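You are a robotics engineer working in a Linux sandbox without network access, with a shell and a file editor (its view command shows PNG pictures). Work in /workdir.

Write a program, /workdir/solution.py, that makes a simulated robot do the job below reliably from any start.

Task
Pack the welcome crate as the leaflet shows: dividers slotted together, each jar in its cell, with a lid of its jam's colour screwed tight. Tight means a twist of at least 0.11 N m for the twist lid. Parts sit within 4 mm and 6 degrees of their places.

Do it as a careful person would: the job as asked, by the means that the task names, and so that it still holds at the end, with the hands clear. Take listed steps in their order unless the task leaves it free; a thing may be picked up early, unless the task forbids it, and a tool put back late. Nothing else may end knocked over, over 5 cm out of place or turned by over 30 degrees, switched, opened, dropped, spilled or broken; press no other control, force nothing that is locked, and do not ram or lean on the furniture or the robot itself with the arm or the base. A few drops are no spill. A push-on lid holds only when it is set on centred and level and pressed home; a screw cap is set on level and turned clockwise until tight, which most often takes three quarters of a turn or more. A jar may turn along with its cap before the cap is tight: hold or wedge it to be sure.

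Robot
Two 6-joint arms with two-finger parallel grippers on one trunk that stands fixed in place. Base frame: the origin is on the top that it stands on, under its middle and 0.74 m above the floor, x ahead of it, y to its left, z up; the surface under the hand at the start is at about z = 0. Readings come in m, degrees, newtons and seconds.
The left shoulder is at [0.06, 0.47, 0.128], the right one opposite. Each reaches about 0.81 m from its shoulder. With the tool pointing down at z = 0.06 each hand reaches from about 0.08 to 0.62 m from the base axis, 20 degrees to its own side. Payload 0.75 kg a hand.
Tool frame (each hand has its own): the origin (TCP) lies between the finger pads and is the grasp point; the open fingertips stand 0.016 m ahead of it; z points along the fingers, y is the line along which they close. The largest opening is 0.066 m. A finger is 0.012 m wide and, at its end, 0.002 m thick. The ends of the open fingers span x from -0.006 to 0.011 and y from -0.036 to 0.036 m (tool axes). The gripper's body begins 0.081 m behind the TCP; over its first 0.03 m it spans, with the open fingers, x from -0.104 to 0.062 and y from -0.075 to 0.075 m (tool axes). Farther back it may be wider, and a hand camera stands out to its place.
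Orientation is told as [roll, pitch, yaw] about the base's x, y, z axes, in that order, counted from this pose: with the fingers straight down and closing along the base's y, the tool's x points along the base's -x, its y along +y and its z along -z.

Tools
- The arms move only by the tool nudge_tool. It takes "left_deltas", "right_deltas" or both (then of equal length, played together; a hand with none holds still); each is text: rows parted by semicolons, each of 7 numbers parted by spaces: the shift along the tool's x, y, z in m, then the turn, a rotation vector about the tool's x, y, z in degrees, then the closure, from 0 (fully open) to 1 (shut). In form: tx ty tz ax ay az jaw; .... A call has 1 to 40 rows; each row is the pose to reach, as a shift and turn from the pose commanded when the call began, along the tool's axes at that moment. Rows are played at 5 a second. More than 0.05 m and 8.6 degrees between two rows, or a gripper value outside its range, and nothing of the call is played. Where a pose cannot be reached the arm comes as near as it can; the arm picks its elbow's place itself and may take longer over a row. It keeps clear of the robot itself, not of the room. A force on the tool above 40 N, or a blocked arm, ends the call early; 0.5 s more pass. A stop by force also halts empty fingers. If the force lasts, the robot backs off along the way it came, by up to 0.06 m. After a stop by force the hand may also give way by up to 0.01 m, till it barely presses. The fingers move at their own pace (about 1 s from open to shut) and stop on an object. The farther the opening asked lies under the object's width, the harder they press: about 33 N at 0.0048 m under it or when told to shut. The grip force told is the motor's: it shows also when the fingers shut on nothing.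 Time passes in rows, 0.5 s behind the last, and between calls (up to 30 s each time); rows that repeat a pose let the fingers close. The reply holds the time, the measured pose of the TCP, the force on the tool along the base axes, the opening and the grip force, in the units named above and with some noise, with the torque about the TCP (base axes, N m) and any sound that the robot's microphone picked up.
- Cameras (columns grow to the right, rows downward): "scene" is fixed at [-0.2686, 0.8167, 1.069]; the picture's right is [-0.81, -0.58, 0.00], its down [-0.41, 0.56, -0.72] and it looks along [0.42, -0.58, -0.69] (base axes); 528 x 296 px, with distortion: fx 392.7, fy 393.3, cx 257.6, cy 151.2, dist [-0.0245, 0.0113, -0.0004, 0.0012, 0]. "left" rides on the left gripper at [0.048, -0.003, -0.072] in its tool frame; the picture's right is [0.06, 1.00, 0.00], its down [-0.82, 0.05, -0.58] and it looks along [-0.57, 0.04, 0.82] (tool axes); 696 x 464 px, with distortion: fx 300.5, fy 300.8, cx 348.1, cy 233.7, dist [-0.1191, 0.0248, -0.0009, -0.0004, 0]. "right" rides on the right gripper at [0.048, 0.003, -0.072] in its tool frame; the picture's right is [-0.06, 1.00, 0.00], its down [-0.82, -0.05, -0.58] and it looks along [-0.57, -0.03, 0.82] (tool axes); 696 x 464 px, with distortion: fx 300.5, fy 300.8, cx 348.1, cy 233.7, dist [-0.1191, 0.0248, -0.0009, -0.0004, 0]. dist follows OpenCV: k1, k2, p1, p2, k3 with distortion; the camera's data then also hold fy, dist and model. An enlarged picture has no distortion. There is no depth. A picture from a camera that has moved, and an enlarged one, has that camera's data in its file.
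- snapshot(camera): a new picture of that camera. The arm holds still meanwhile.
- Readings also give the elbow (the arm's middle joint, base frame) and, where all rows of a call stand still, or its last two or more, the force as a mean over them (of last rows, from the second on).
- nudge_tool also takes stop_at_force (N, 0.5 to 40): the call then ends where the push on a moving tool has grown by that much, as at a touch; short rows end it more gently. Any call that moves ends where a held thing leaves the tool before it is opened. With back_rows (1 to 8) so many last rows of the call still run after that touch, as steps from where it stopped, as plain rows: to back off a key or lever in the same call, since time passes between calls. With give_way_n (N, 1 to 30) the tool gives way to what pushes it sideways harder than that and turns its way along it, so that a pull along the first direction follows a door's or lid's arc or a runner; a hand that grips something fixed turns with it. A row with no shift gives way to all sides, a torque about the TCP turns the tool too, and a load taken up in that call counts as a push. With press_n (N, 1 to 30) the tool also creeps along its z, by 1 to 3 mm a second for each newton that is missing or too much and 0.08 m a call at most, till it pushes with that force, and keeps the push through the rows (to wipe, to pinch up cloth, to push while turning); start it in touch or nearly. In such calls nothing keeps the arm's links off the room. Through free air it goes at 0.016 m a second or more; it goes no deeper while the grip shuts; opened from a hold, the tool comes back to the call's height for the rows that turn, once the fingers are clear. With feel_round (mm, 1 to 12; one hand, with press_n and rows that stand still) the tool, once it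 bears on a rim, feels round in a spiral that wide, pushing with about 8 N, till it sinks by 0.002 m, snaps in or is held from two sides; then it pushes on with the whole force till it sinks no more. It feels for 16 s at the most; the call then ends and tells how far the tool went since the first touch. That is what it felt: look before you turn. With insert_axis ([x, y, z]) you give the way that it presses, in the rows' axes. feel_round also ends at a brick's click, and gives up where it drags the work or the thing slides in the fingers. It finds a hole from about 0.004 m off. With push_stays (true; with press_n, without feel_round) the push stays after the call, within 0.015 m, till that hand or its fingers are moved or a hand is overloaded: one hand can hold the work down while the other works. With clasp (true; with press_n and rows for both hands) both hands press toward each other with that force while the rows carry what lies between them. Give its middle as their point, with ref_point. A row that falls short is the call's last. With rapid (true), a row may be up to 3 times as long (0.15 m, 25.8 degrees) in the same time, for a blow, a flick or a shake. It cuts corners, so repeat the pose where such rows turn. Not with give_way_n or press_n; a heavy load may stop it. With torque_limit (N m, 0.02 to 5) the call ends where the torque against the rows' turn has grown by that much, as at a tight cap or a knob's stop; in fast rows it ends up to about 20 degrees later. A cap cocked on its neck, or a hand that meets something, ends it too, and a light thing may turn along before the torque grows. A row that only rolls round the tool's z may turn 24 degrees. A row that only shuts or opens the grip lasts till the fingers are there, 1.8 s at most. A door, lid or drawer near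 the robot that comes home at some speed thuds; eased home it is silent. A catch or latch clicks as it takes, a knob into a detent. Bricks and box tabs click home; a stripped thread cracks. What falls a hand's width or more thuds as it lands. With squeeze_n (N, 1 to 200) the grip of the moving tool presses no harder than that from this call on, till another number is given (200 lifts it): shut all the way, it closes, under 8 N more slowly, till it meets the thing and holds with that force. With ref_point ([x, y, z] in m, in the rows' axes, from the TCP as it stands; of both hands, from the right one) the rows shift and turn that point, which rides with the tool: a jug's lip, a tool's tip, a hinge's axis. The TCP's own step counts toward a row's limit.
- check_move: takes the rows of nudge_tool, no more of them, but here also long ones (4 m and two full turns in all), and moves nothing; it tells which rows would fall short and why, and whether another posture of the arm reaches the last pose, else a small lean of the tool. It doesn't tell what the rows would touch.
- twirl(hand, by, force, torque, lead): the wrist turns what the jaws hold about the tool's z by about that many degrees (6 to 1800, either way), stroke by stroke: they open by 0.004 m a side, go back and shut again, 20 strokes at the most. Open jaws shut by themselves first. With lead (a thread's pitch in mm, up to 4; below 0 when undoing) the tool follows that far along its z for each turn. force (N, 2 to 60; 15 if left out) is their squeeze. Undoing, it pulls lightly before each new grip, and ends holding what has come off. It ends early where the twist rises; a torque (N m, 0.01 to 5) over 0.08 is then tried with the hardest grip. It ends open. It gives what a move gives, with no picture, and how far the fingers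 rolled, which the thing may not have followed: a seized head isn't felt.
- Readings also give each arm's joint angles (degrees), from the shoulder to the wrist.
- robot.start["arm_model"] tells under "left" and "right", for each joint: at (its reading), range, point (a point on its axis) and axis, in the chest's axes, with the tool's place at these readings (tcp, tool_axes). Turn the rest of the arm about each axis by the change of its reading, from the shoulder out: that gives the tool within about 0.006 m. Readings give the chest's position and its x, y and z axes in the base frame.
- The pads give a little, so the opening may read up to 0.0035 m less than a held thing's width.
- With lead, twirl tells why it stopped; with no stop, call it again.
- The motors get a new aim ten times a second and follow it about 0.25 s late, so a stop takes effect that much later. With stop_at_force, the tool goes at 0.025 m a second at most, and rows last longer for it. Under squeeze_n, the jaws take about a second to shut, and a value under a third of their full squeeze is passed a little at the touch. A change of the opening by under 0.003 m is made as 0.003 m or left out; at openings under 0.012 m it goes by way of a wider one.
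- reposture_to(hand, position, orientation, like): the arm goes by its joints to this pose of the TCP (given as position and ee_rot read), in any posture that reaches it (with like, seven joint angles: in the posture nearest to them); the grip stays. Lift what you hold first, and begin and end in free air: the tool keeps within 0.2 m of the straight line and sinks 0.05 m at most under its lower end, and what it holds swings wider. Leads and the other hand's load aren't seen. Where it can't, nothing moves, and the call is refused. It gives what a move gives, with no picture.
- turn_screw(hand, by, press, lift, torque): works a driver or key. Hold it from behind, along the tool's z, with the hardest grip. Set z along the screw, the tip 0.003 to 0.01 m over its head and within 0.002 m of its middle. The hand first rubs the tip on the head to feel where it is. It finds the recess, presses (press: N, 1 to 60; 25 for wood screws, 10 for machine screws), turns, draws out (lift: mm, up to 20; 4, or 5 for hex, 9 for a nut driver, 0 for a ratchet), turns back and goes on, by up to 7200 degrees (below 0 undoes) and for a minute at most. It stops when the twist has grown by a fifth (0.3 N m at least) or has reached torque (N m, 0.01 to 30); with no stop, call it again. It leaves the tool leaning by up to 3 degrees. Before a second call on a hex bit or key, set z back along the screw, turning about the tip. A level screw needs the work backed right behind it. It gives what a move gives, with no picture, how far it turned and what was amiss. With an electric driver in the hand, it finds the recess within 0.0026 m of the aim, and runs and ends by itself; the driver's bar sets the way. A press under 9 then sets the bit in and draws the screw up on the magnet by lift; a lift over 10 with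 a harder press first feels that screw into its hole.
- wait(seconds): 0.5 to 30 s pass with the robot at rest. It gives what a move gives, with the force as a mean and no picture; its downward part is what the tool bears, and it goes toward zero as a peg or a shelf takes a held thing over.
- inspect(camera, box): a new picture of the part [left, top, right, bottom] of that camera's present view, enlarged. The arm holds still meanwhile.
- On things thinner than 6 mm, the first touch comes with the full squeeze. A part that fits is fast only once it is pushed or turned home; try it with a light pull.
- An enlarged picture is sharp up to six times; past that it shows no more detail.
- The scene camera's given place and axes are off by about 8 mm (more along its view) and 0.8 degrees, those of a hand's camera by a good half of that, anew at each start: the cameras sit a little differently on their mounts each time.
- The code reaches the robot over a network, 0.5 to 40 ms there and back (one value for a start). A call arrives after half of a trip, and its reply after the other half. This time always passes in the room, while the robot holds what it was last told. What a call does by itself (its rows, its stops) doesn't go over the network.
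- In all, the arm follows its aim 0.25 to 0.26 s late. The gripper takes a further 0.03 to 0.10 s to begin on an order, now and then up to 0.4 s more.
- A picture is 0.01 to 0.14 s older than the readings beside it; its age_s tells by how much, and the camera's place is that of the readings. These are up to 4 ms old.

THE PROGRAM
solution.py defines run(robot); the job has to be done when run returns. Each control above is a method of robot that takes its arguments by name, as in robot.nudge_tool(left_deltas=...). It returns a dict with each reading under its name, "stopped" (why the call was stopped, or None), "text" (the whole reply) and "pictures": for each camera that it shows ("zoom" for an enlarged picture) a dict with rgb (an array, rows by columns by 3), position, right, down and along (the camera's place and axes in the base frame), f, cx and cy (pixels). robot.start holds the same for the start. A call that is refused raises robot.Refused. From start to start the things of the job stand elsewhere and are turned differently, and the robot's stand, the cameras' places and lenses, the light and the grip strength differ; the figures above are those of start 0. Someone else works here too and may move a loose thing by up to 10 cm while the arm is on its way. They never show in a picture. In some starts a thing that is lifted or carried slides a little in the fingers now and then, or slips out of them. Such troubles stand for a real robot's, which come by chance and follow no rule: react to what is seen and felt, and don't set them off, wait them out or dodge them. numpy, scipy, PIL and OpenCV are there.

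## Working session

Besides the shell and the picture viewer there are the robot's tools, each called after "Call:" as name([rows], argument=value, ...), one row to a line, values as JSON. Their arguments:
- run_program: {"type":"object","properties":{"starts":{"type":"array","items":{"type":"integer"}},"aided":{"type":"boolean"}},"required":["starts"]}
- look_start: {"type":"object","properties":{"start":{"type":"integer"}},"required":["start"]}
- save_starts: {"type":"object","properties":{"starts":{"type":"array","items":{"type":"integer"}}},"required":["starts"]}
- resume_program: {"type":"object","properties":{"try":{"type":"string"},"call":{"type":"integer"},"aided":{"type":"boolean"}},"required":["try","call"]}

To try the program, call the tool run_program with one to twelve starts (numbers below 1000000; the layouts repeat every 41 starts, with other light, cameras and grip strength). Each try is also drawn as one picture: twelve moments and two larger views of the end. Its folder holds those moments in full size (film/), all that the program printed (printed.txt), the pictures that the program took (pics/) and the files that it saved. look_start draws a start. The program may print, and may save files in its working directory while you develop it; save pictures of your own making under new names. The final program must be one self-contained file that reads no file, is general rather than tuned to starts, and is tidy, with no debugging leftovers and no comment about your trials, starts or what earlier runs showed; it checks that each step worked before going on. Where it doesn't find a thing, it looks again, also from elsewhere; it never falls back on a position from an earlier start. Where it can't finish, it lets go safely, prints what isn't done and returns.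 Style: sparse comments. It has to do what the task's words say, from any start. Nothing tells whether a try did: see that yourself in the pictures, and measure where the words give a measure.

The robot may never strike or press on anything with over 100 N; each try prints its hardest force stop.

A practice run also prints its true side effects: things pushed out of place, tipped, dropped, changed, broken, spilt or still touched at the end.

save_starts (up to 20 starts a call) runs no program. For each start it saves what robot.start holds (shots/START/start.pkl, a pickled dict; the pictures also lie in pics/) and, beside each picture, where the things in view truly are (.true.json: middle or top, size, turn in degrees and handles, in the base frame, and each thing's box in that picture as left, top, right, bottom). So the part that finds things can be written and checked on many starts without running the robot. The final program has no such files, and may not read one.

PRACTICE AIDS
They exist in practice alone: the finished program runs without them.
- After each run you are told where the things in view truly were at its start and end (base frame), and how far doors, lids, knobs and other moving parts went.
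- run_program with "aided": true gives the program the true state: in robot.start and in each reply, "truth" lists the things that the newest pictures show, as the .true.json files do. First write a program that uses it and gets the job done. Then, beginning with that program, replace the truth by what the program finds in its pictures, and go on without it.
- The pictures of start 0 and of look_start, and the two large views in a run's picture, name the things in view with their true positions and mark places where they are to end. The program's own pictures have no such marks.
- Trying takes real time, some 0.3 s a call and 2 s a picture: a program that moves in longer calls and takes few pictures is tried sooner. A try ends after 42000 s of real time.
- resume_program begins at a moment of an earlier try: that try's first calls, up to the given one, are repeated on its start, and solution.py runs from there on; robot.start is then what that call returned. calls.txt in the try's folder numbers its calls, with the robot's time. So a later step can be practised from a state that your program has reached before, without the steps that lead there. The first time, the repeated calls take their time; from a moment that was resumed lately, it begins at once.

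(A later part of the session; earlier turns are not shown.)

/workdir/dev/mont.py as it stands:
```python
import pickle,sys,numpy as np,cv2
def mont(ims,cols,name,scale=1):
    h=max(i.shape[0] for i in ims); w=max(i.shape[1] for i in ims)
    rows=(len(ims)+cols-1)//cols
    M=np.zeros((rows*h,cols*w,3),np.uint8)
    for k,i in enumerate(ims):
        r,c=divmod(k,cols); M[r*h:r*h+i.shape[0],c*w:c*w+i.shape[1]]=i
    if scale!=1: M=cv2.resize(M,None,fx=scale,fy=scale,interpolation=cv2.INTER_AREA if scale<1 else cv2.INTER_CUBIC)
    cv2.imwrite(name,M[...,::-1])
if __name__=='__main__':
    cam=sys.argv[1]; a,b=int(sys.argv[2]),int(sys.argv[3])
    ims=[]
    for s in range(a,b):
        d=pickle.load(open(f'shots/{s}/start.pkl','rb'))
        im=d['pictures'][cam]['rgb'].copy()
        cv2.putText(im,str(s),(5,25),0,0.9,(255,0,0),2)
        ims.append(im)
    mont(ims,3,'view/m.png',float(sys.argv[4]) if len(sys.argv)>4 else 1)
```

View /workdir/view/m.png

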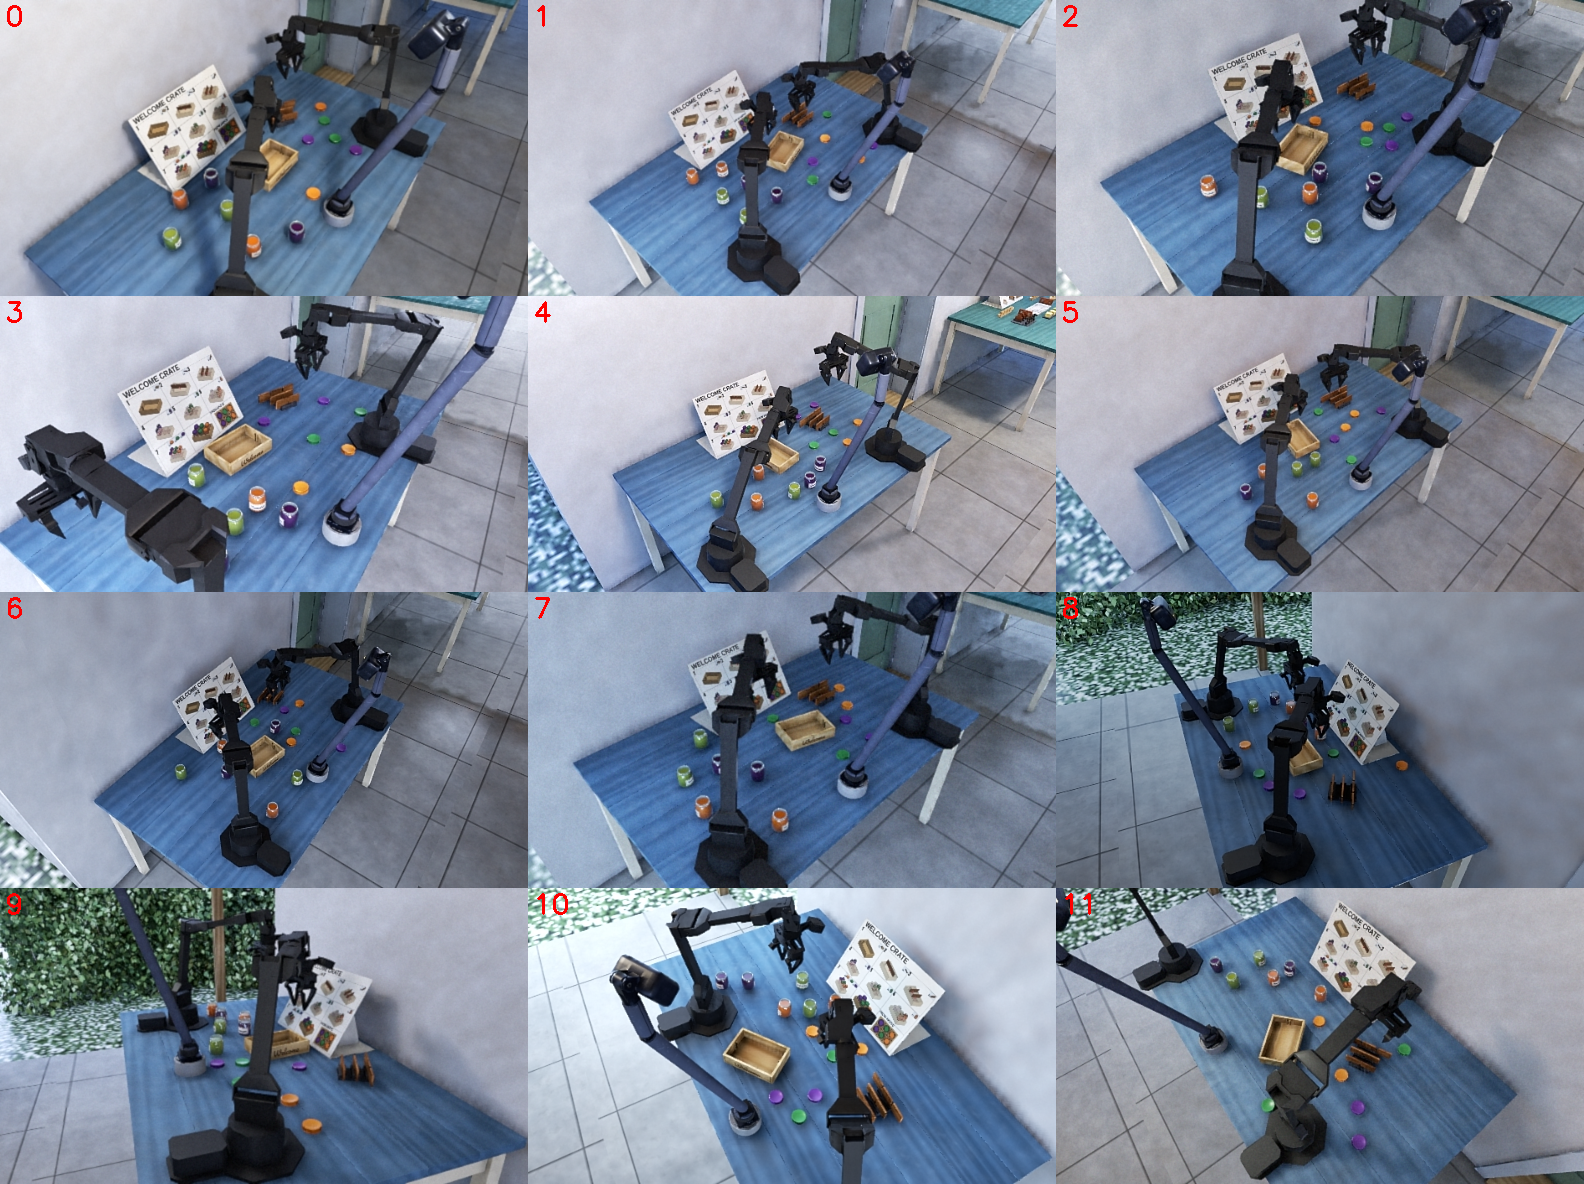

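```bash
cd /workdir; python3 dev/mont.py scene 12 27; cp view/m.png view/m1.png;  python3 dev/mont.py scene 27 40; cp view/m.png view/m2.png
cat > dev/truth.py <<'E'
import json,pickle,numpy as np
def truth(s):
    T=[]
    for c in ['scene','left','right']:
        for t in json.load(open(f'shots/{s}/pics/000_{c}.true.json'))['things']:
            if not any(u['name']==t['name'] and np.allclose(u['centre'],t['centre']) for u in T): T.append(t)
    return T
if __name__=='__main__':
    for s in range(40):
        T=truth(s); d=pickle.load(open(f'shots/{s}/start.pkl','rb'))
        print(s,len(T),'L',d['left_position'],'R',d['right_position'],'sh',d['arm_model']['left']['point'][0],d['arm_model']['right']['point'][0],d['chest position'],np.round(d['pictures']['scene']['position'],2))
        for t in T:
            if 'crate' in t['name'] or 'long' in t['name']: print('    ',t['name'],t['centre'],t['size'],t['yaw'],end='')
        print()
        print('     jars',[(t['name'].split()[1][:3],*t['centre'][:2]) for t in T if 'jar' in t['name']])
        print('     lids',[tuple(t['centre'][:2]) for t in T if 'lid' in t['name']])
        print('     other',set((t['name'],tuple(t['size'])) for t in T)-set((t['name'],tuple(t['size'])) for t in truth(0)))
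E
python3 dev/truth.py
```

```text
0 16 L [0.2903, 0.0122, 0.2199] R [0.422, -0.348, 0.2224] sh [0.06, 0.47, -0.048] [0.06, -0.47, -0.048] [-0.0, 0.0, 0.128] [-0.27  0.82  1.07]
     welcome crate [0.311, -0.047, 0.023] [0.196, 0.134, 0.046] -90.0     long divider [0.475, -0.341, 0.027] [0.179, 0.006, 0.038] -120.0
     jars [('dam', 0.429, 0.14), ('dam', 0.064, 0.159), ('goo', 0.293, 0.218), ('goo', 0.365, 0.404), ('mar', 0.456, 0.273), ('mar', 0.146, 0.279)]
     lids [(0.269, -0.264), (0.086, -0.319), (0.184, -0.332), (0.275, -0.407), (0.111, -0.03), (0.335, -0.484)]
     other set()
1 16 L [0.3297, 0.1293, 0.2207] R [0.3288, -0.1319, 0.2218] sh [0.06, 0.47, -0.048] [0.06, -0.47, -0.048] [-0.0001, -0.0001, 0.128] [-0.52  0.96  1.32]
     welcome crate [0.34, -0.01, 0.023] [0.196, 0.134, 0.046] 104.0     long divider [0.478, -0.26, 0.027] [0.179, 0.006, 0.038] -92.0
     jars [('dam', 0.322, 0.244), ('dam', 0.175, 0.215), ('goo', 0.345, 0.367), ('goo', 0.196, 0.376), ('mar', 0.461, 0.263), ('mar', 0.529, 0.378)]
     lids [(0.198, -0.062), (0.045, -0.339), (0.351, -0.381), (0.129, 0.027), (0.248, -0.227), (0.044, -0.222)]
     other set()
2 16 L [0.3484, 0.0658, 0.2208] R [0.3081, -0.2836, 0.3266] sh [0.06, 0.47, -0.048] [0.06, -0.47, -0.048] [-0.0, 0.0001, 0.1279] [-0.39  0.7   1.02]
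     welcome crate [0.387, -0.037, 0.023] [0.196, 0.134, 0.046] -72.0     long divider [0.518, -0.492, 0.027] [0.179, 0.006, 0.038] -97.0
     jars [('dam', 0.243, 0.012), ('dam', 0.08, -0.078), ('goo', 0.305, 0.221), ('goo', 0.091, 0.197), ('mar', 0.464, 0.309), ('mar', 0.204, 0.099)]
     lids [(0.221, -0.481), (0.163, -0.296), (0.246, -0.247), (0.233, -0.375), (0.302, -0.323), (0.471, -0.203)]
     other set()
3 16 L [0.3957, 0.4692, 0.2429] R [0.3048, -0.3619, 0.2481] sh [0.06, 0.47, -0.048] [0.06, -0.47, -0.048] [0.0001, 0.0001, 0.1282] [-0.17  0.66  0.81]
     welcome crate [0.435, -0.117, 0.023] [0.196, 0.134, 0.046] 79.0     long divider [0.521, -0.505, 0.027] [0.179, 0.006, 0.038] -111.0
     jars [('dam', 0.133, 0.055), ('dam', 0.204, 0.278), ('goo', 0.246, 0.158), ('goo', 0.454, 0.076), ('mar', 0.343, 0.272), ('mar', 0.241, 0.053)]
     lids [(0.339, -0.592), (0.462, -0.323), (0.177, -0.599), (0.252, -0.331), (0.123, -0.344), (0.17, -0.085)]
     other set()
4 16 L [0.2915, -0.0084, 0.201] R [0.3167, -0.3369, 0.3217] sh [0.06, 0.47, -0.048] [0.06, -0.47, -0.048] [-0.0001, -0.0001, 0.128] [-0.72  0.88  1.21]
     welcome crate [0.37, -0.019, 0.023] [0.196, 0.134, 0.046] -174.0     long divider [0.471, -0.357, 0.027] [0.179, 0.006, 0.038] -82.0
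     jars [('dam', 0.127, -0.015), ('dam', 0.172, -0.125), ('goo', 0.124, 0.079), ('goo', 0.302, 0.348), ('mar', 0.314, 0.119), ('mar', 0.181, 0.234)]
     lids [(0.561, -0.476), (0.548, -0.328), (0.308, -0.221), (0.316, -0.368), (0.289, -0.529), (0.213, -0.362)]
     other set()
5 16 L [0.3456, 0.0789, 0.2199] R [0.3674, -0.1996, 0.2215] sh [0.06, 0.47, -0.048] [0.06, -0.47, -0.048] [0.0, 0.0001, 0.1279] [-0.63  0.91  1.39]
     welcome crate [0.383, 0.032, 0.023] [0.196, 0.134, 0.046] 169.0     long divider [0.49, -0.339, 0.027] [0.179, 0.006, 0.038] -97.0
     jars [('dam', 0.442, 0.168), ('dam', 0.287, 0.418), ('goo', 0.214, 0.075), ('goo', 0.229, 0.175), ('mar', 0.323, 0.291), ('mar', 0.058, 0.244)]
     lids [(0.237, -0.437), (0.263, -0.107), (0.112, -0.064), (0.461, -0.19), (0.28, -0.206), (0.317, -0.316)]
     other set()
6 16 L [0.3672, 0.2012, 0.2221] R [0.3236, -0.1445, 0.2486] sh [0.06, 0.47, -0.048] [0.06, -0.47, -0.048] [0.0001, 0.0001, 0.1279] [-0.42  1.07  1.45]
     welcome crate [0.266, 0.076, 0.023] [0.196, 0.134, 0.046] 81.0     long divider [0.509, -0.316, 0.027] [0.179, 0.006, 0.038] -83.0
     jars [('dam', 0.31, -0.117), ('dam', 0.333, 0.249), ('goo', 0.053, 0.094), ('goo', 0.501, 0.374), ('mar', 0.445, 0.14), ('mar', 0.047, 0.299)]
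     lids [(0.354, -0.271), (-0.018, -0.207), (0.431, -0.105), (0.222, -0.171), (0.316, -0.363), (0.202, -0.097)]
     other set()
7 16 L [0.3377, 0.1088, 0.2546] R [0.2893, -0.205, 0.311] sh [0.06, 0.47, -0.048] [0.06, -0.47, -0.048] [0.0001, 0.0001, 0.128] [-0.5   0.82  0.99]
     welcome crate [0.315, -0.093, 0.023] [0.196, 0.134, 0.046] -106.0     long divider [0.49, -0.327, 0.027] [0.179, 0.006, 0.038] -94.0
     jars [('dam', 0.375, 0.281), ('dam', 0.255, 0.205), ('goo', 0.407, 0.401), ('goo', 0.537, 0.248), ('mar', 0.25, 0.433), ('mar', 0.048, 0.294)]
     lids [(0.26, -0.281), (0.112, -0.262), (0.471, -0.064), (0.127, -0.104), (0.323, -0.366), (0.439, -0.45)]
     other set()
8 16 L [0.3323, 0.1238, 0.2426] R [0.3234, -0.143, 0.2205] sh [0.06, 0.47, -0.048] [0.06, -0.47, -0.048] [-0.0002, -0.0001, 0.1279] [-0.15 -1.23  1.12]
     welcome crate [0.285, -0.031, 0.023] [0.196, 0.134, 0.046] -86.0     long divider [0.404, -0.311, 0.027] [0.179, 0.006, 0.038] -119.0
     jars [('dam', 0.379, 0.166), ('dam', 0.322, 0.403), ('goo', 0.203, 0.379), ('goo', 0.057, 0.273), ('mar', 0.424, 0.055), ('mar', 0.371, 0.297)]
     lids [(0.213, -0.236), (0.117, -0.151), (0.432, -0.07), (0.1, -0.07), (0.094, 0.133), (0.666, -0.248)]
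     other set()
9 16 L [0.3145, 0.1642, 0.2668] R [0.3409, -0.095, 0.2205] sh [0.06, 0.47, -0.048] [0.06, -0.47, -0.048] [0.0, -0.0001, 0.1279] [-0.18 -1.17  0.55]
     welcome crate [0.328, 0.058, 0.023] [0.196, 0.134, 0.046] -172.0     long divider [0.517, -0.236, 0.027] [0.179, 0.006, 0.038] -118.0
     jars [('dam', 0.222, 0.438), ('dam', 0.27, 0.252), ('goo', 0.18, 0.299), ('goo', 0.115, 0.103), ('mar', 0.206, 0.534), ('mar', 0.3, 0.346)]
     lids [(0.34, -0.108), (0.092, 0.006), (0.123, -0.147), (0.174, -0.013), (0.22, -0.431), (0.221, -0.295)]
     other set()
10 16 L [0.3051, 0.2871, 0.318] R [0.2898, -0.0153, 0.2196] sh [0.06, 0.47, -0.048] [0.06, -0.47, -0.048] [0.0001, 0.0001, 0.1281] [-0.13 -0.52  1.2 ]
     welcome crate [0.137, 0.2, 0.023] [0.196, 0.134, 0.046] 125.0     long divider [0.442, -0.149, 0.027] [0.179, 0.006, 0.038] -97.0
     jars [('dam', 0.256, 0.532), ('dam', 0.164, 0.582), ('goo', 0.452, 0.433), ('goo', 0.403, 0.292), ('mar', 0.32, 0.338), ('mar', 0.504, 0.268)]
     lids [(0.242, -0.026), (0.125, 0.03), (0.157, -0.068), (0.38, 0.077), (0.369, 0.208), (0.484, 0.057)]
     other set()
11 16 L [0.397, 0.4695, 0.2912] R [0.3919, -0.4319, 0.2953] sh [0.06, 0.47, -0.048] [0.06, -0.47, -0.048] [-0.0, -0.0001, 0.1281] [ 0.   -0.66  1.01]
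     welcome crate [0.218, -0.164, 0.023] [0.196, 0.134, 0.046] 41.0     long divider [0.465, -0.384, 0.027] [0.179, 0.006, 0.038] -65.0
     jars [('dam', 0.445, 0.114), ('dam', 0.192, 0.333), ('goo', 0.367, 0.249), ('goo', 0.207, 0.208), ('mar', 0.468, -0.078), ('mar', 0.356, 0.113)]
     lids [(0.209, -0.624), (0.283, -0.534), (0.577, -0.472), (0.034, -0.337), (0.314, -0.406), (0.39, -0.17)]
     other set()
12 16 L [0.2904, -0.004, 0.2207] R [0.2904, -0.3014, 0.3096] sh [0.06, 0.47, -0.048] [0.06, -0.47, -0.048] [-0.0, -0.0, 0.128] [-0.    0.64  1.25]
     welcome crate [0.451, -0.166, 0.023] [0.196, 0.134, 0.046] -91.0     long divider [0.594, -0.38, 0.027] [0.179, 0.006, 0.038] -63.0
     jars [('dam', 0.336, -0.016), ('dam', 0.253, -0.047), ('goo', 0.181, 0.343), ('goo', 0.132, 0.133), ('mar', 0.281, -0.137), ('mar', 0.195, 0.043)]
     lids [(0.096, -0.277), (0.216, -0.283), (0.162, -0.373), (0.309, -0.381), (0.305, -0.243), (0.166, -0.577)]
     other set()
13 16 L [0.3463, 0.0761, 0.2198] R [0.3739, -0.2762, 0.222] sh [0.06, 0.47, -0.048] [0.06, -0.47, -0.048] [-0.0001, -0.0001, 0.128] [-0.19 -0.61  1.19]
     welcome crate [0.34, -0.175, 0.023] [0.196, 0.134, 0.046] 90.0     long divider [0.488, -0.362, 0.027] [0.179, 0.006, 0.038] -61.0
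     jars [('dam', 0.429, 0.273), ('dam', 0.261, 0.018), ('goo', 0.209, 0.308), ('goo', 0.152, 0.051), ('mar', 0.369, 0.439), ('mar', 0.323, 0.127)]
     lids [(0.066, -0.115), (0.589, -0.288), (0.077, -0.242), (0.197, -0.106), (0.485, 0.037)]
     other {('divider stand', (0.08, 0.11, 0.019))}
14 16 L [0.3504, 0.0489, 0.2195] R [0.3128, -0.3185, 0.3332] sh [0.06, 0.47, -0.048] [0.06, -0.47, -0.048] [0.0, 0.0001, 0.1281] [-0.4   0.77  0.96]
     welcome crate [0.293, -0.031, 0.023] [0.196, 0.134, 0.046] -82.0     long divider [0.416, -0.262, 0.027] [0.179, 0.006, 0.038] -75.0
     jars [('dam', 0.435, 0.05), ('dam', 0.427, 0.225), ('goo', 0.285, 0.201), ('goo', 0.178, 0.191), ('mar', 0.35, 0.375), ('mar', 0.107, 0.034)]
     lids [(0.132, -0.236), (0.61, -0.307), (0.159, -0.138), (0.218, -0.396), (0.231, -0.239), (0.339, -0.426)]
     other set()
15 16 L [0.3431, 0.0898, 0.2191] R [0.3309, -0.1273, 0.2205] sh [0.06, 0.47, -0.048] [0.06, -0.47, -0.048] [-0.0, -0.0001, 0.1281] [-0.28  0.77  0.65]
     welcome crate [0.355, 0.046, 0.023] [0.196, 0.134, 0.046] -96.0     long divider [0.492, -0.283, 0.027] [0.179, 0.006, 0.038] -74.0
     jars [('dam', 0.16, 0.007), ('dam', 0.431, 0.208), ('goo', 0.282, 0.202), ('goo', 0.369, 0.456), ('mar', 0.482, 0.028), ('mar', 0.067, 0.281)]
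     lids [(0.208, -0.333), (0.015, -0.148), (0.265, -0.263), (0.163, -0.105), (0.516, -0.131), (0.425, -0.125)]
     other set()
16 16 L [0.379, 0.2277, 0.2202] R [0.3521, -0.0387, 0.2188] sh [0.06, 0.47, -0.048] [0.06, -0.47, -0.048] [0.0002, 0.0001, 0.1281] [-0.17 -0.46  0.91]
     welcome crate [0.326, 0.004, 0.023] [0.196, 0.134, 0.046] -96.0     long divider [0.453, -0.253, 0.027] [0.179, 0.006, 0.038] -82.0
     jars [('dam', 0.116, 0.118), ('dam', 0.435, 0.444), ('goo', 0.49, 0.349), ('goo', 0.284, 0.229), ('mar', 0.123, 0.244), ('mar', 0.212, 0.355)]
     lids [(0.266, -0.177), (0.505, 0.065), (0.038, -0.148), (0.138, -0.044), (0.096, -0.284), (0.437, 0.211)]
     other set()
17 16 L [0.3419, 0.0926, 0.2207] R [0.3593, -0.2135, 0.2226] sh [0.06, 0.47, -0.048] [0.06, -0.47, -0.048] [0.0001, 0.0, 0.128] [-0.16  0.73  1.16]
     welcome crate [0.274, -0.009, 0.023] [0.196, 0.134, 0.046] 84.0     long divider [0.467, -0.348, 0.027] [0.179, 0.006, 0.038] -51.0
     jars [('dam', 0.115, -0.035), ('dam', 0.127, 0.047), ('goo', 0.45, 0.195), ('goo', 0.429, 0.316), ('mar', 0.313, 0.321), ('mar', 0.174, 0.305)]
     lids [(0.329, -0.255), (0.686, -0.328), (0.124, -0.346), (0.361, -0.509), (0.411, -0.139), (0.422, -0.21)]
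     other set()
18 16 L [0.2753, 0.0931, 0.275] R [0.3466, -0.2346, 0.2425] sh [0.06, 0.47, -0.048] [0.06, -0.47, -0.048] [-0.0001, 0.0001, 0.128] [-0.27  1.39  1.05]
     welcome crate [0.326, -0.096, 0.023] [0.196, 0.134, 0.046] -85.0     long divider [0.563, -0.37, 0.027] [0.179, 0.006, 0.038] -100.0
     jars [('dam', 0.478, 0.057), ('dam', 0.424, 0.394), ('goo', 0.399, 0.203), ('goo', 0.194, 0.186), ('mar', 0.561, 0.298), ('mar', 0.094, 0.24)]
     lids [(0.093, -0.168), (0.186, -0.345), (0.198, -0.241), (0.256, -0.409), (0.407, -0.475), (0.252, 0.102)]
     other set()
19 16 L [0.2768, 0.0861, 0.2778] R [0.3535, -0.2236, 0.2224] sh [0.06, 0.47, -0.048] [0.06, -0.47, -0.048] [0.0001, 0.0, 0.128] [-0.05  0.97  0.95]
     welcome crate [0.405, 0.021, 0.023] [0.196, 0.134, 0.046] 109.0     long divider [0.419, -0.385, 0.027] [0.179, 0.006, 0.038] -122.0
     jars [('dam', 0.187, 0.146), ('dam', 0.275, 0.181), ('goo', 0.438, 0.268), ('goo', 0.421, 0.368), ('mar', 0.217, 0.343), ('mar', 0.356, 0.229)]
     lids [(0.108, 0.02), (0.195, -0.285), (0.185, -0.375), (0.38, -0.221), (0.273, -0.139), (0.634, -0.236)]
     other set()
20 16 L [0.3308, 0.1268, 0.2212] R [0.3411, -0.0942, 0.2506] sh [0.06, 0.47, -0.048] [0.06, -0.47, -0.048] [0.0, -0.0001, 0.128] [-0.31  0.88  0.97]
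     welcome crate [0.417, 0.074, 0.023] [0.196, 0.134, 0.046] 54.0     long divider [0.574, -0.241, 0.027] [0.179, 0.006, 0.038] -109.0
     jars [('dam', 0.443, 0.249), ('dam', 0.184, 0.145), ('goo', 0.175, 0.359), ('goo', 0.396, 0.459), ('mar', 0.341, 0.248), ('mar', 0.255, 0.265)]
     lids [(0.498, -0.406), (0.449, -0.103), (0.289, -0.357), (0.321, -0.195), (0.165, -0.042), (0.25, -0.072)]
     other set()
21 16 L [0.3426, 0.0909, 0.2208] R [0.2839, -0.2126, 0.3101] sh [0.06, 0.47, -0.048] [0.06, -0.47, -0.048] [0.0, -0.0002, 0.1279] [-0.69  1.19  0.98]
     welcome crate [0.197, -0.046, 0.023] [0.196, 0.134, 0.046] -12.0     long divider [0.525, -0.284, 0.027] [0.179, 0.006, 0.038] -64.0
     jars [('dam', 0.216, 0.138), ('dam', 0.319, 0.105), ('goo', 0.083, 0.268), ('goo', 0.266, 0.468), ('mar', 0.088, 0.139), ('mar', 0.277, 0.311)]
     lids [(0.187, -0.278), (0.315, -0.356), (0.404, -0.142), (0.266, -0.205), (0.188, -0.386), (0.048, -0.314)]
     other set()
22 16 L [0.3179, 0.1576, 0.2456] R [0.2672, -0.1129, 0.2794] sh [0.06, 0.47, -0.048] [0.06, -0.47, -0.048] [0.0001, -0.0001, 0.1279] [-0.26  0.78  1.18]
     welcome crate [0.183, 0.023, 0.023] [0.196, 0.134, 0.046] -49.0     long divider [0.524, -0.251, 0.027] [0.179, 0.006, 0.038] -81.0
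     jars [('dam', 0.403, 0.112), ('dam', 0.526, 0.453), ('goo', 0.492, 0.22), ('goo', 0.176, 0.238), ('mar', 0.262, 0.247), ('mar', 0.432, 0.32)]
     lids [(0.038, -0.312), (0.044, -0.169), (0.168, -0.323), (0.308, -0.256), (0.203, -0.174), (0.416, -0.053)]
     other set()
23 16 L [0.3959, 0.4704, 0.2044] R [0.345, -0.4234, 0.33] sh [0.06, 0.47, -0.048] [0.06, -0.47, -0.048] [-0.0, 0.0001, 0.128] [-0.04  0.65  0.93]
     welcome crate [0.36, -0.057, 0.023] [0.196, 0.134, 0.046] 42.0     long divider [0.529, -0.467, 0.027] [0.179, 0.006, 0.038] -113.0
     jars [('dam', 0.105, -0.237), ('dam', 0.158, 0.048), ('goo', 0.175, -0.037), ('goo', 0.14, 0.182), ('mar', 0.47, 0.125), ('mar', 0.256, 0.202)]
     lids [(0.373, -0.488), (0.242, -0.377), (0.127, -0.596), (0.391, -0.23), (0.265, -0.484), (0.364, -0.313)]
     other set()
24 16 L [0.4004, 0.4139, 0.2848] R [0.29, -0.011, 0.2195] sh [0.06, 0.47, -0.048] [0.06, -0.47, -0.048] [-0.0, -0.0001, 0.128] [-0.39 -0.81  1.43]
     welcome crate [0.167, 0.181, 0.023] [0.196, 0.134, 0.046] -178.0     long divider [0.562, -0.119, 0.027] [0.179, 0.006, 0.038] -82.0
     jars [('dam', 0.319, 0.616), ('dam', 0.361, 0.519), ('goo', 0.398, 0.385), ('goo', 0.207, 0.574), ('mar', 0.459, 0.522), ('mar', 0.399, 0.264)]
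     lids [(0.152, -0.267), (0.457, 0.033), (0.225, 0.055), (0.449, -0.236), (0.342, 0.164), (0.246, -0.168)]
     other set()
25 16 L [0.3141, 0.1658, 0.2911] R [0.322, -0.1483, 0.2214] sh [0.06, 0.47, -0.048] [0.06, -0.47, -0.048] [0.0, 0.0001, 0.1281] [-0.12  0.46  0.88]
     welcome crate [0.323, 0.046, 0.023] [0.196, 0.134, 0.046] -169.0     long divider [0.522, -0.258, 0.027] [0.179, 0.006, 0.038] -102.0
     jars [('dam', 0.248, 0.192), ('dam', -0.035, 0.311), ('goo', -0.003, 0.23), ('goo', 0.336, 0.277), ('mar', 0.344, 0.185), ('mar', 0.15, 0.078)]
     lids [(0.151, -0.091), (0.111, -0.202), (0.304, -0.224), (0.169, -0.304), (0.228, -0.175), (0.089, 0.18)]
     other set()
26 16 L [0.3229, 0.1464, 0.2587] R [0.3269, -0.1373, 0.2212] sh [0.06, 0.47, -0.048] [0.06, -0.47, -0.048] [-0.0001, 0.0001, 0.1279] [-0.38  0.77  1.06]
     welcome crate [0.311, 0.048, 0.023] [0.196, 0.134, 0.046] -88.0     long divider [0.501, -0.257, 0.027] [0.179, 0.006, 0.038] -84.0
     jars [('dam', 0.176, 0.044), ('dam', 0.378, 0.255), ('goo', 0.473, 0.267), ('goo', 0.494, 0.161), ('mar', 0.303, 0.44), ('mar', 0.09, 0.34)]
     lids [(0.333, -0.348), (0.301, -0.13), (0.579, -0.222), (0.18, -0.359), (0.444, -0.026), (0.425, -0.128)]
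     other set()
27 16 L [0.3692, 0.1972, 0.2213] R [0.2776, -0.0841, 0.2599] sh [0.06, 0.47, -0.048] [0.06, -0.47, -0.048] [-0.0001, 0.0, 0.1281] [-0.18  0.45  0.92]
     welcome crate [0.383, -0.029, 0.023] [0.196, 0.134, 0.046] -29.0     long divider [0.48, -0.302, 0.027] [0.179, 0.006, 0.038] -97.0
     jars [('dam', 0.161, 0.096), ('dam', 0.407, 0.223), ('goo', 0.542, 0.365), ('goo', 0.349, 0.126), ('mar', 0.177, 0.34), ('mar', 0.245, 0.222)]
     lids [(0.099, -0.098), (0.394, -0.412), (0.21, -0.169), (0.079, -0.187), (0.312, -0.24), (0.214, -0.01)]
     other set()
28 16 L [0.3954, 0.4695, 0.2458] R [0.3549, -0.4327, 0.2505] sh [0.06, 0.47, -0.048] [0.06, -0.47, -0.048] [0.0, -0.0, 0.1282] [-0.6  -0.76  0.94]
     welcome crate [0.198, -0.127, 0.023] [0.196, 0.134, 0.046] 17.0     long divider [0.465, -0.444, 0.027] [0.179, 0.006, 0.038] -121.0
     jars [('dam', 0.251, 0.014), ('dam', 0.374, -0.117), ('goo', 0.549, 0.223), ('goo', 0.226, 0.35), ('mar', 0.171, 0.141), ('mar', 0.393, 0.006)]
     lids [(0.224, -0.51), (0.358, -0.554), (0.284, -0.275), (0.208, -0.319), (0.15, 0.037), (0.089, -0.299)]
     other set()
29 16 L [0.3095, 0.2823, 0.3287] R [0.3517, -0.0438, 0.2198] sh [0.06, 0.47, -0.048] [0.06, -0.47, -0.048] [0.0001, 0.0001, 0.128] [-0.41 -1.58  1.38]
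     welcome crate [0.314, 0.141, 0.023] [0.196, 0.134, 0.046] 171.0     long divider [0.451, -0.102, 0.027] [0.179, 0.006, 0.038] -75.0
     jars [('dam', 0.447, 0.509), ('dam', 0.405, 0.279), ('goo', 0.286, 0.376), ('goo', 0.429, 0.372), ('mar', 0.133, 0.596), ('mar', 0.261, 0.585)]
     lids [(0.077, -0.186), (0.463, 0.082), (0.563, -0.13), (0.176, -0.101), (0.263, -0.076), (0.373, -0.317)]
     other set()
30 16 L [0.3955, 0.4695, 0.2042] R [0.3286, -0.3379, 0.3222] sh [0.06, 0.47, -0.048] [0.06, -0.47, -0.048] [-0.0, 0.0001, 0.1281] [-0.05  0.53  0.91]
     welcome crate [0.343, -0.052, 0.023] [0.196, 0.134, 0.046] -179.0     long divider [0.594, -0.225, 0.027] [0.179, 0.006, 0.038] -63.0
     jars [('dam', 0.167, -0.14), ('dam', 0.259, 0.284), ('goo', 0.173, -0.013), ('goo', 0.377, 0.172), ('mar', 0.446, 0.263), ('mar', 0.166, 0.161)]
     lids [(0.333, -0.391), (0.271, -0.305), (0.422, -0.45), (0.334, -0.21), (0.129, -0.267), (0.235, -0.472)]
     other set()
31 16 L [0.3527, 0.0367, 0.219] R [0.3436, -0.2392, 0.2548] sh [0.06, 0.47, -0.048] [0.06, -0.47, -0.048] [0.0001, 0.0002, 0.128] [-0.13  0.83  1.12]
     welcome crate [0.337, -0.069, 0.023] [0.196, 0.134, 0.046] -87.0     long divider [0.446, -0.338, 0.027] [0.179, 0.006, 0.038] -95.0
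     jars [('dam', 0.081, 0.234), ('dam', 0.48, 0.114), ('goo', 0.4, 0.454), ('goo', 0.238, 0.122), ('mar', 0.366, 0.101), ('mar', 0.475, 0.024)]
     lids [(0.301, -0.36), (0.36, -0.226), (0.225, -0.375), (0.141, -0.037), (0.275, -0.217), (0.498, -0.187)]
     other set()
32 16 L [0.3037, 0.2883, 0.2822] R [0.29, -0.0108, 0.2194] sh [0.06, 0.47, -0.048] [0.06, -0.47, -0.048] [-0.0002, -0.0001, 0.128] [-0.42 -0.91  1.28]
     welcome crate [0.257, 0.237, 0.023] [0.196, 0.134, 0.046] -85.0     long divider [0.526, -0.208, 0.027] [0.179, 0.006, 0.038] -57.0
     jars [('dam', 0.09, 0.202), ('dam', 0.333, 0.401), ('goo', 0.201, 0.447), ('goo', 0.432, 0.082), ('mar', 0.434, 0.462), ('mar', 0.422, 0.248)]
     lids [(0.203, -0.261), (0.128, -0.039), (0.268, 0.059), (0.034, -0.174), (0.284, -0.142), (0.392, -0.028)]
     other set()
33 16 L [0.3902, 0.2911, 0.2548] R [0.2897, -0.0164, 0.2197] sh [0.06, 0.47, -0.048] [0.06, -0.47, -0.048] [-0.0, -0.0001, 0.1278] [-0.17 -0.79  1.04]
     welcome crate [0.293, 0.059, 0.023] [0.196, 0.134, 0.046] 25.0     long divider [0.5, -0.181, 0.027] [0.179, 0.006, 0.038] -86.0
     jars [('dam', 0.124, 0.288), ('dam', 0.381, 0.441), ('goo', 0.299, 0.426), ('goo', 0.277, 0.525), ('mar', 0.366, 0.206), ('mar', 0.299, 0.287)]
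     lids [(0.08, -0.303), (0.198, -0.12), (0.125, 0.157), (0.272, -0.208), (0.08, -0.083), (0.134, -0.22)]
     other set()
34 16 L [0.3402, 0.2438, 0.2209] R [0.284, -0.0589, 0.244] sh [0.06, 0.47, -0.048] [0.06, -0.47, -0.048] [0.0001, 0.0001, 0.128] [-0.38 -0.75  0.99]
     welcome crate [0.336, 0.003, 0.023] [0.196, 0.134, 0.046] -104.0     long divider [0.554, -0.184, 0.027] [0.179, 0.006, 0.038] -86.0
     jars [('dam', 0.391, 0.397), ('dam', 0.367, 0.201), ('goo', 0.209, 0.529), ('goo', 0.214, 0.256), ('mar', 0.447, 0.172), ('mar', 0.128, 0.275)]
     lids [(0.444, -0.324), (0.164, -0.298), (0.155, -0.037), (0.251, -0.266), (0.078, 0.11), (0.302, -0.189)]
     other set()
35 16 L [0.3875, 0.2973, 0.2617] R [0.3523, -0.0369, 0.2201] sh [0.06, 0.47, -0.048] [0.06, -0.47, -0.048] [0.0001, 0.0001, 0.128] [-0.49 -0.89  1.47]
     welcome crate [0.353, -0.019, 0.023] [0.196, 0.134, 0.046] 57.0     long divider [0.514, -0.223, 0.027] [0.179, 0.006, 0.038] -84.0
     jars [('dam', 0.176, 0.107), ('dam', 0.394, 0.308), ('goo', 0.385, 0.477), ('goo', 0.304, 0.215), ('mar', 0.426, 0.172), ('mar', 0.123, 0.221)]
     lids [(0.331, -0.369), (0.215, -0.265), (0.052, -0.158), (0.139, -0.358), (0.19, -0.136), (0.068, 0.121)]
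     other set()
36 16 L [0.3265, 0.1382, 0.2214] R [0.3383, -0.1037, 0.2207] sh [0.06, 0.47, -0.048] [0.06, -0.47, -0.048] [-0.0, 0.0, 0.1281] [0.17 0.86 0.5 ]
     welcome crate [0.342, 0.019, 0.023] [0.196, 0.134, 0.046] 4.0     long divider [0.486, -0.267, 0.027] [0.179, 0.006, 0.038] -109.0
     jars [('dam', 0.215, -0.108), ('dam', 0.332, 0.417), ('goo', 0.135, 0.335), ('goo', 0.305, 0.217), ('mar', 0.4, 0.27), ('mar', 0.2, 0.223)]
     lids [(0.33, -0.119), (0.271, -0.328), (0.254, -0.209), (0.108, -0.207), (0.155, 0.101), (0.688, -0.099)]
     other set()
37 16 L [0.3444, 0.083, 0.2208] R [0.3953, -0.4707, 0.2157] sh [0.06, 0.47, -0.048] [0.06, -0.47, -0.048] [-0.0001, -0.0001, 0.1279] [-0.28  0.56  0.74]
     welcome crate [0.437, -0.065, 0.023] [0.196, 0.134, 0.046] -5.0     long divider [0.451, -0.36, 0.027] [0.179, 0.006, 0.038] -58.0
     jars [('dam', 0.259, -0.101), ('dam', 0.233, 0.062), ('goo', 0.43, 0.16), ('goo', 0.56, 0.255), ('mar', 0.335, 0.128), ('mar', 0.169, 0.375)]
     lids [(0.428, -0.192), (0.293, -0.471), (0.122, -0.329), (0.302, -0.217), (0.256, -0.304), (0.115, -0.015)]
     other set()
38 16 L [0.3052, 0.2865, 0.3432] R [0.3499, -0.055, 0.2204] sh [0.06, 0.47, -0.048] [0.06, -0.47, -0.048] [0.0, -0.0, 0.128] [-0.39  0.76  1.  ]
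     welcome crate [0.235, 0.154, 0.023] [0.196, 0.134, 0.046] 28.0     long divider [0.398, -0.025, 0.027] [0.179, 0.006, 0.038] -89.0
     jars [('dam', 0.512, 0.4), ('dam', 0.273, 0.456), ('goo', 0.367, 0.401), ('goo', 0.137, 0.334), ('mar', 0.458, 0.189), ('mar', 0.266, 0.338)]
     lids [(0.073, 0.092), (0.546, -0.087), (0.453, -0.172), (0.274, -0.224), (0.286, -0.369), (0.089, -0.226)]
     other set()
39 16 L [0.3416, 0.0942, 0.2197] R [0.2955, -0.1967, 0.2921] sh [0.06, 0.47, -0.048] [0.06, -0.47, -0.048] [-0.0, 0.0001, 0.1281] [ 0.08 -0.85  0.63]
     welcome crate [0.317, -0.058, 0.023] [0.196, 0.134, 0.046] -97.0     long divider [0.525, -0.262, 0.027] [0.179, 0.006, 0.038] -62.0     welcome crate leaflet [0.653, 0.054, 0.133] [0.42, 0.193, 0.265] -86.0
     jars [('dam', 0.375, 0.108), ('dam', 0.484, 0.179), ('goo', 0.334, 0.195), ('mar', 0.45, -0.035), ('mar', 0.193, 0.107)]
     lids [(0.241, -0.434), (0.312, -0.463), (0.126, -0.045), (0.155, -0.239), (0.171, -0.358), (0.371, -0.225)]
     other {('welcome crate leaflet', (0.42, 0.193, 0.265))}
```

View /workdir/view/m1.png

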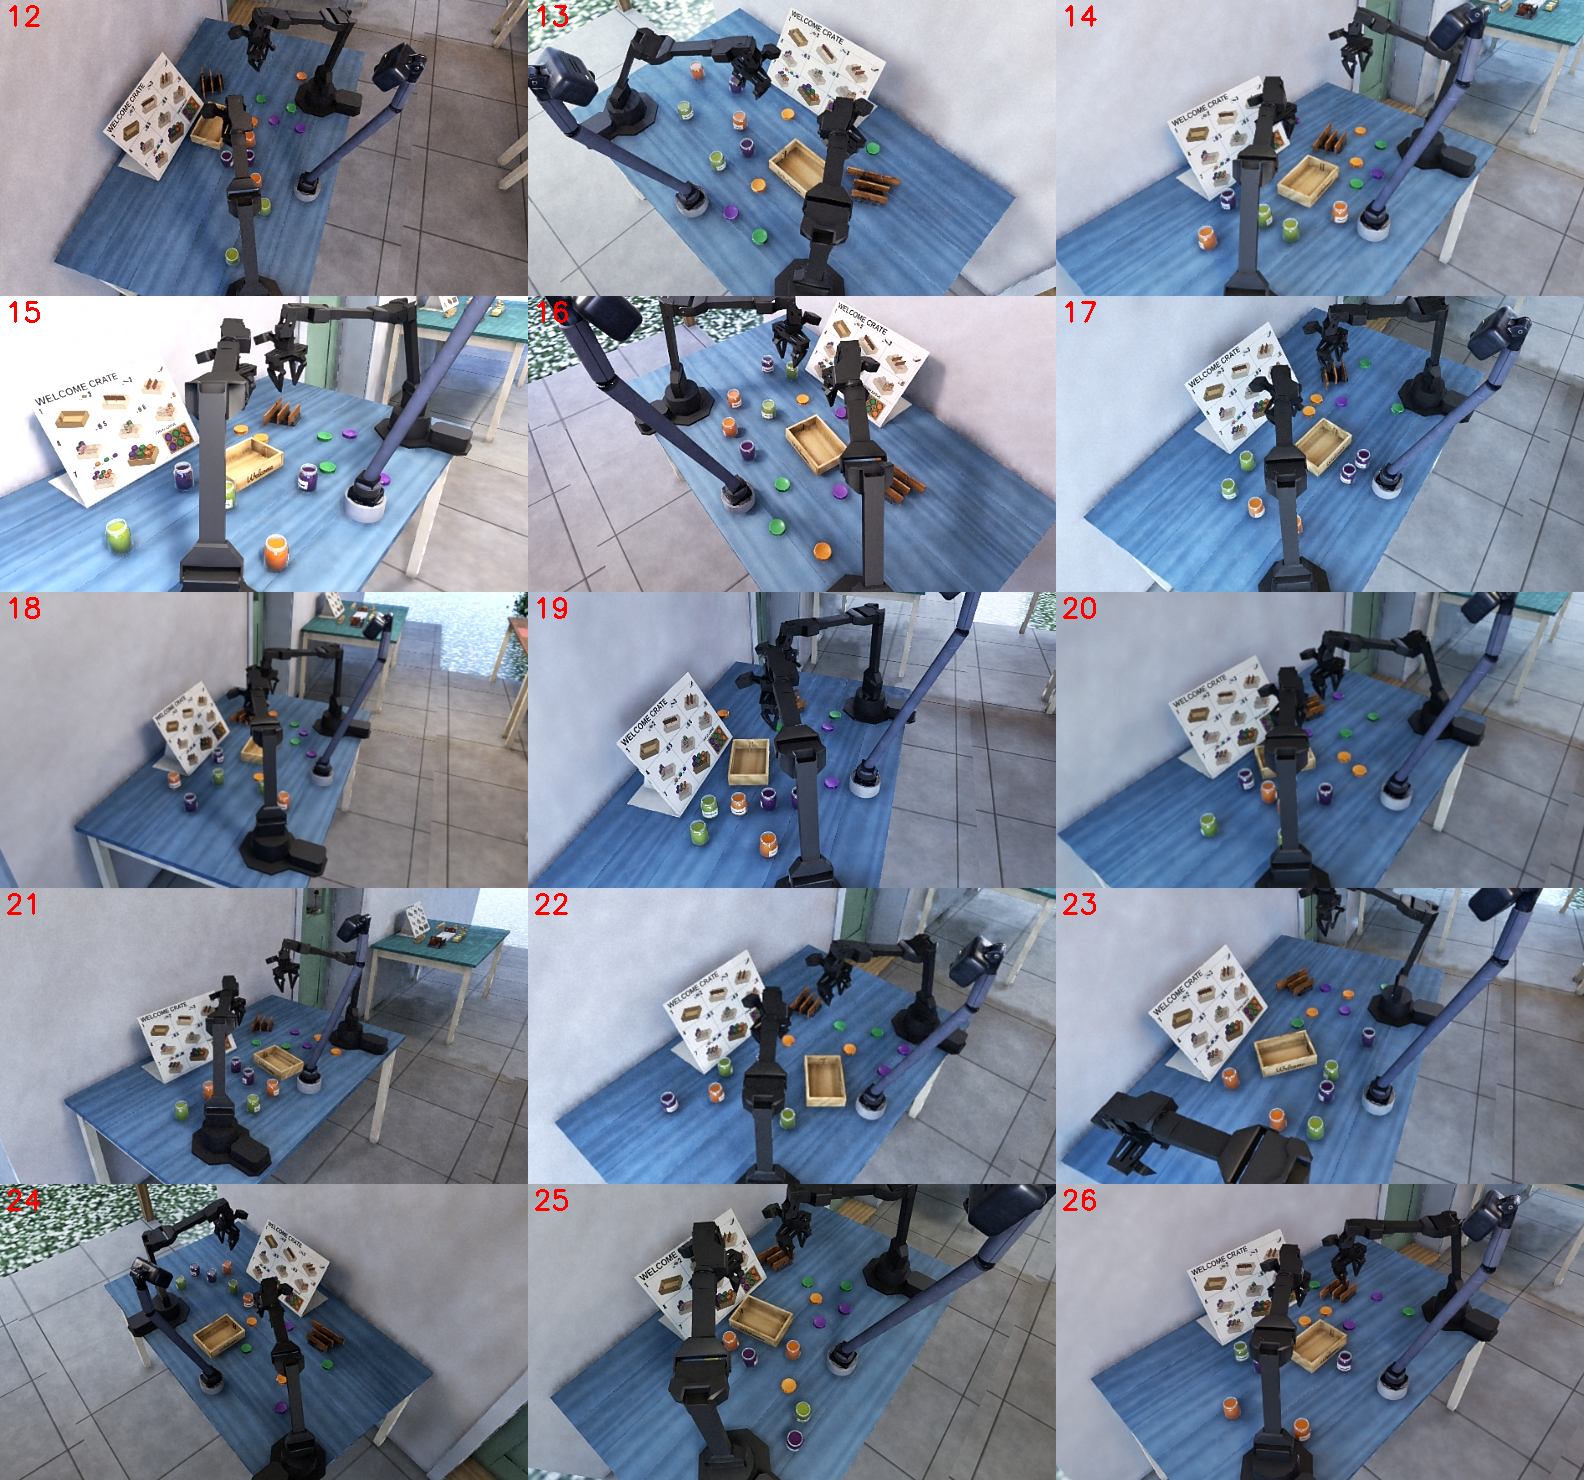

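View /workdir/view/m2.png

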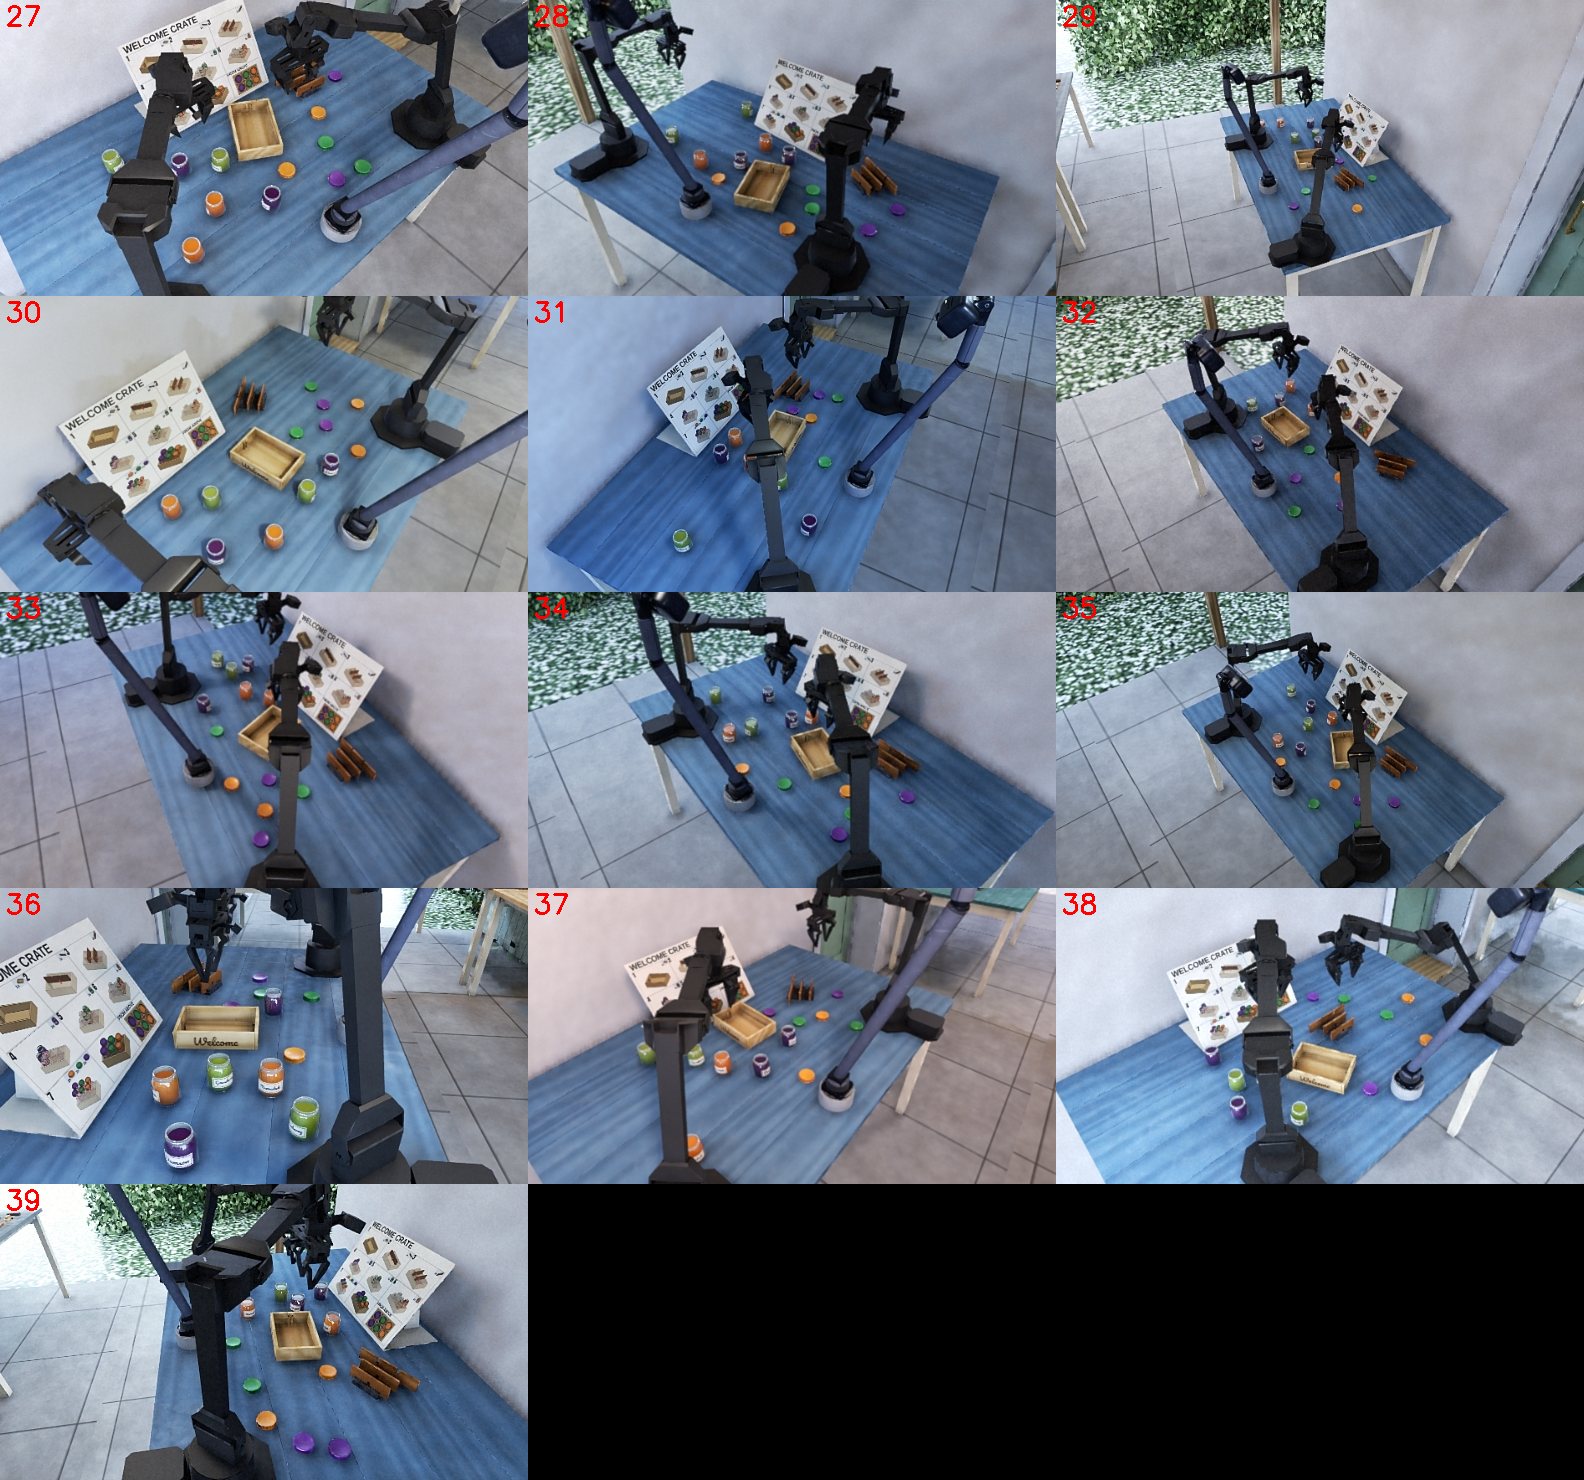

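```bash
cd /workdir; cat > solution.py <<'E'
import numpy as np, cv2
def sv(n,r,k='zoom'):
    cv2.imwrite(n+'.png',r['pictures'][k]['rgb'][...,::-1]); print(n,r['pictures'][k]['rgb'].shape,{a:b for a,b in r['pictures'][k].items() if a!='rgb'})
def run(robot):
    print([m for m in dir(robot) if not m.startswith('_')])
    print(robot.start.get('truth'))
    r=robot.inspect(camera='scene',box=[15,70,205,215]); sv('leaf',r); print(r['text'])
    r=robot.inspect(camera='scene',box=[20,85,115,180]); sv('leafa',r)
    r=robot.inspect(camera='scene',box=[100,75,195,160]); sv('leafb',r)
    r=robot.inspect(camera='scene',box=[60,120,205,215]); sv('leafc',r)
    r=robot.inspect(camera='scene',box=[210,90,330,200]); sv('crate',r)
    r=robot.snapshot(camera='left'); print(r['text'], r.keys())
    r=robot.nudge_tool(left_deltas='0 0 -0.02 0 0 0 0'); print(r['text'], r.keys(), r['pictures'].keys())
E
```

```text
(no output)
```

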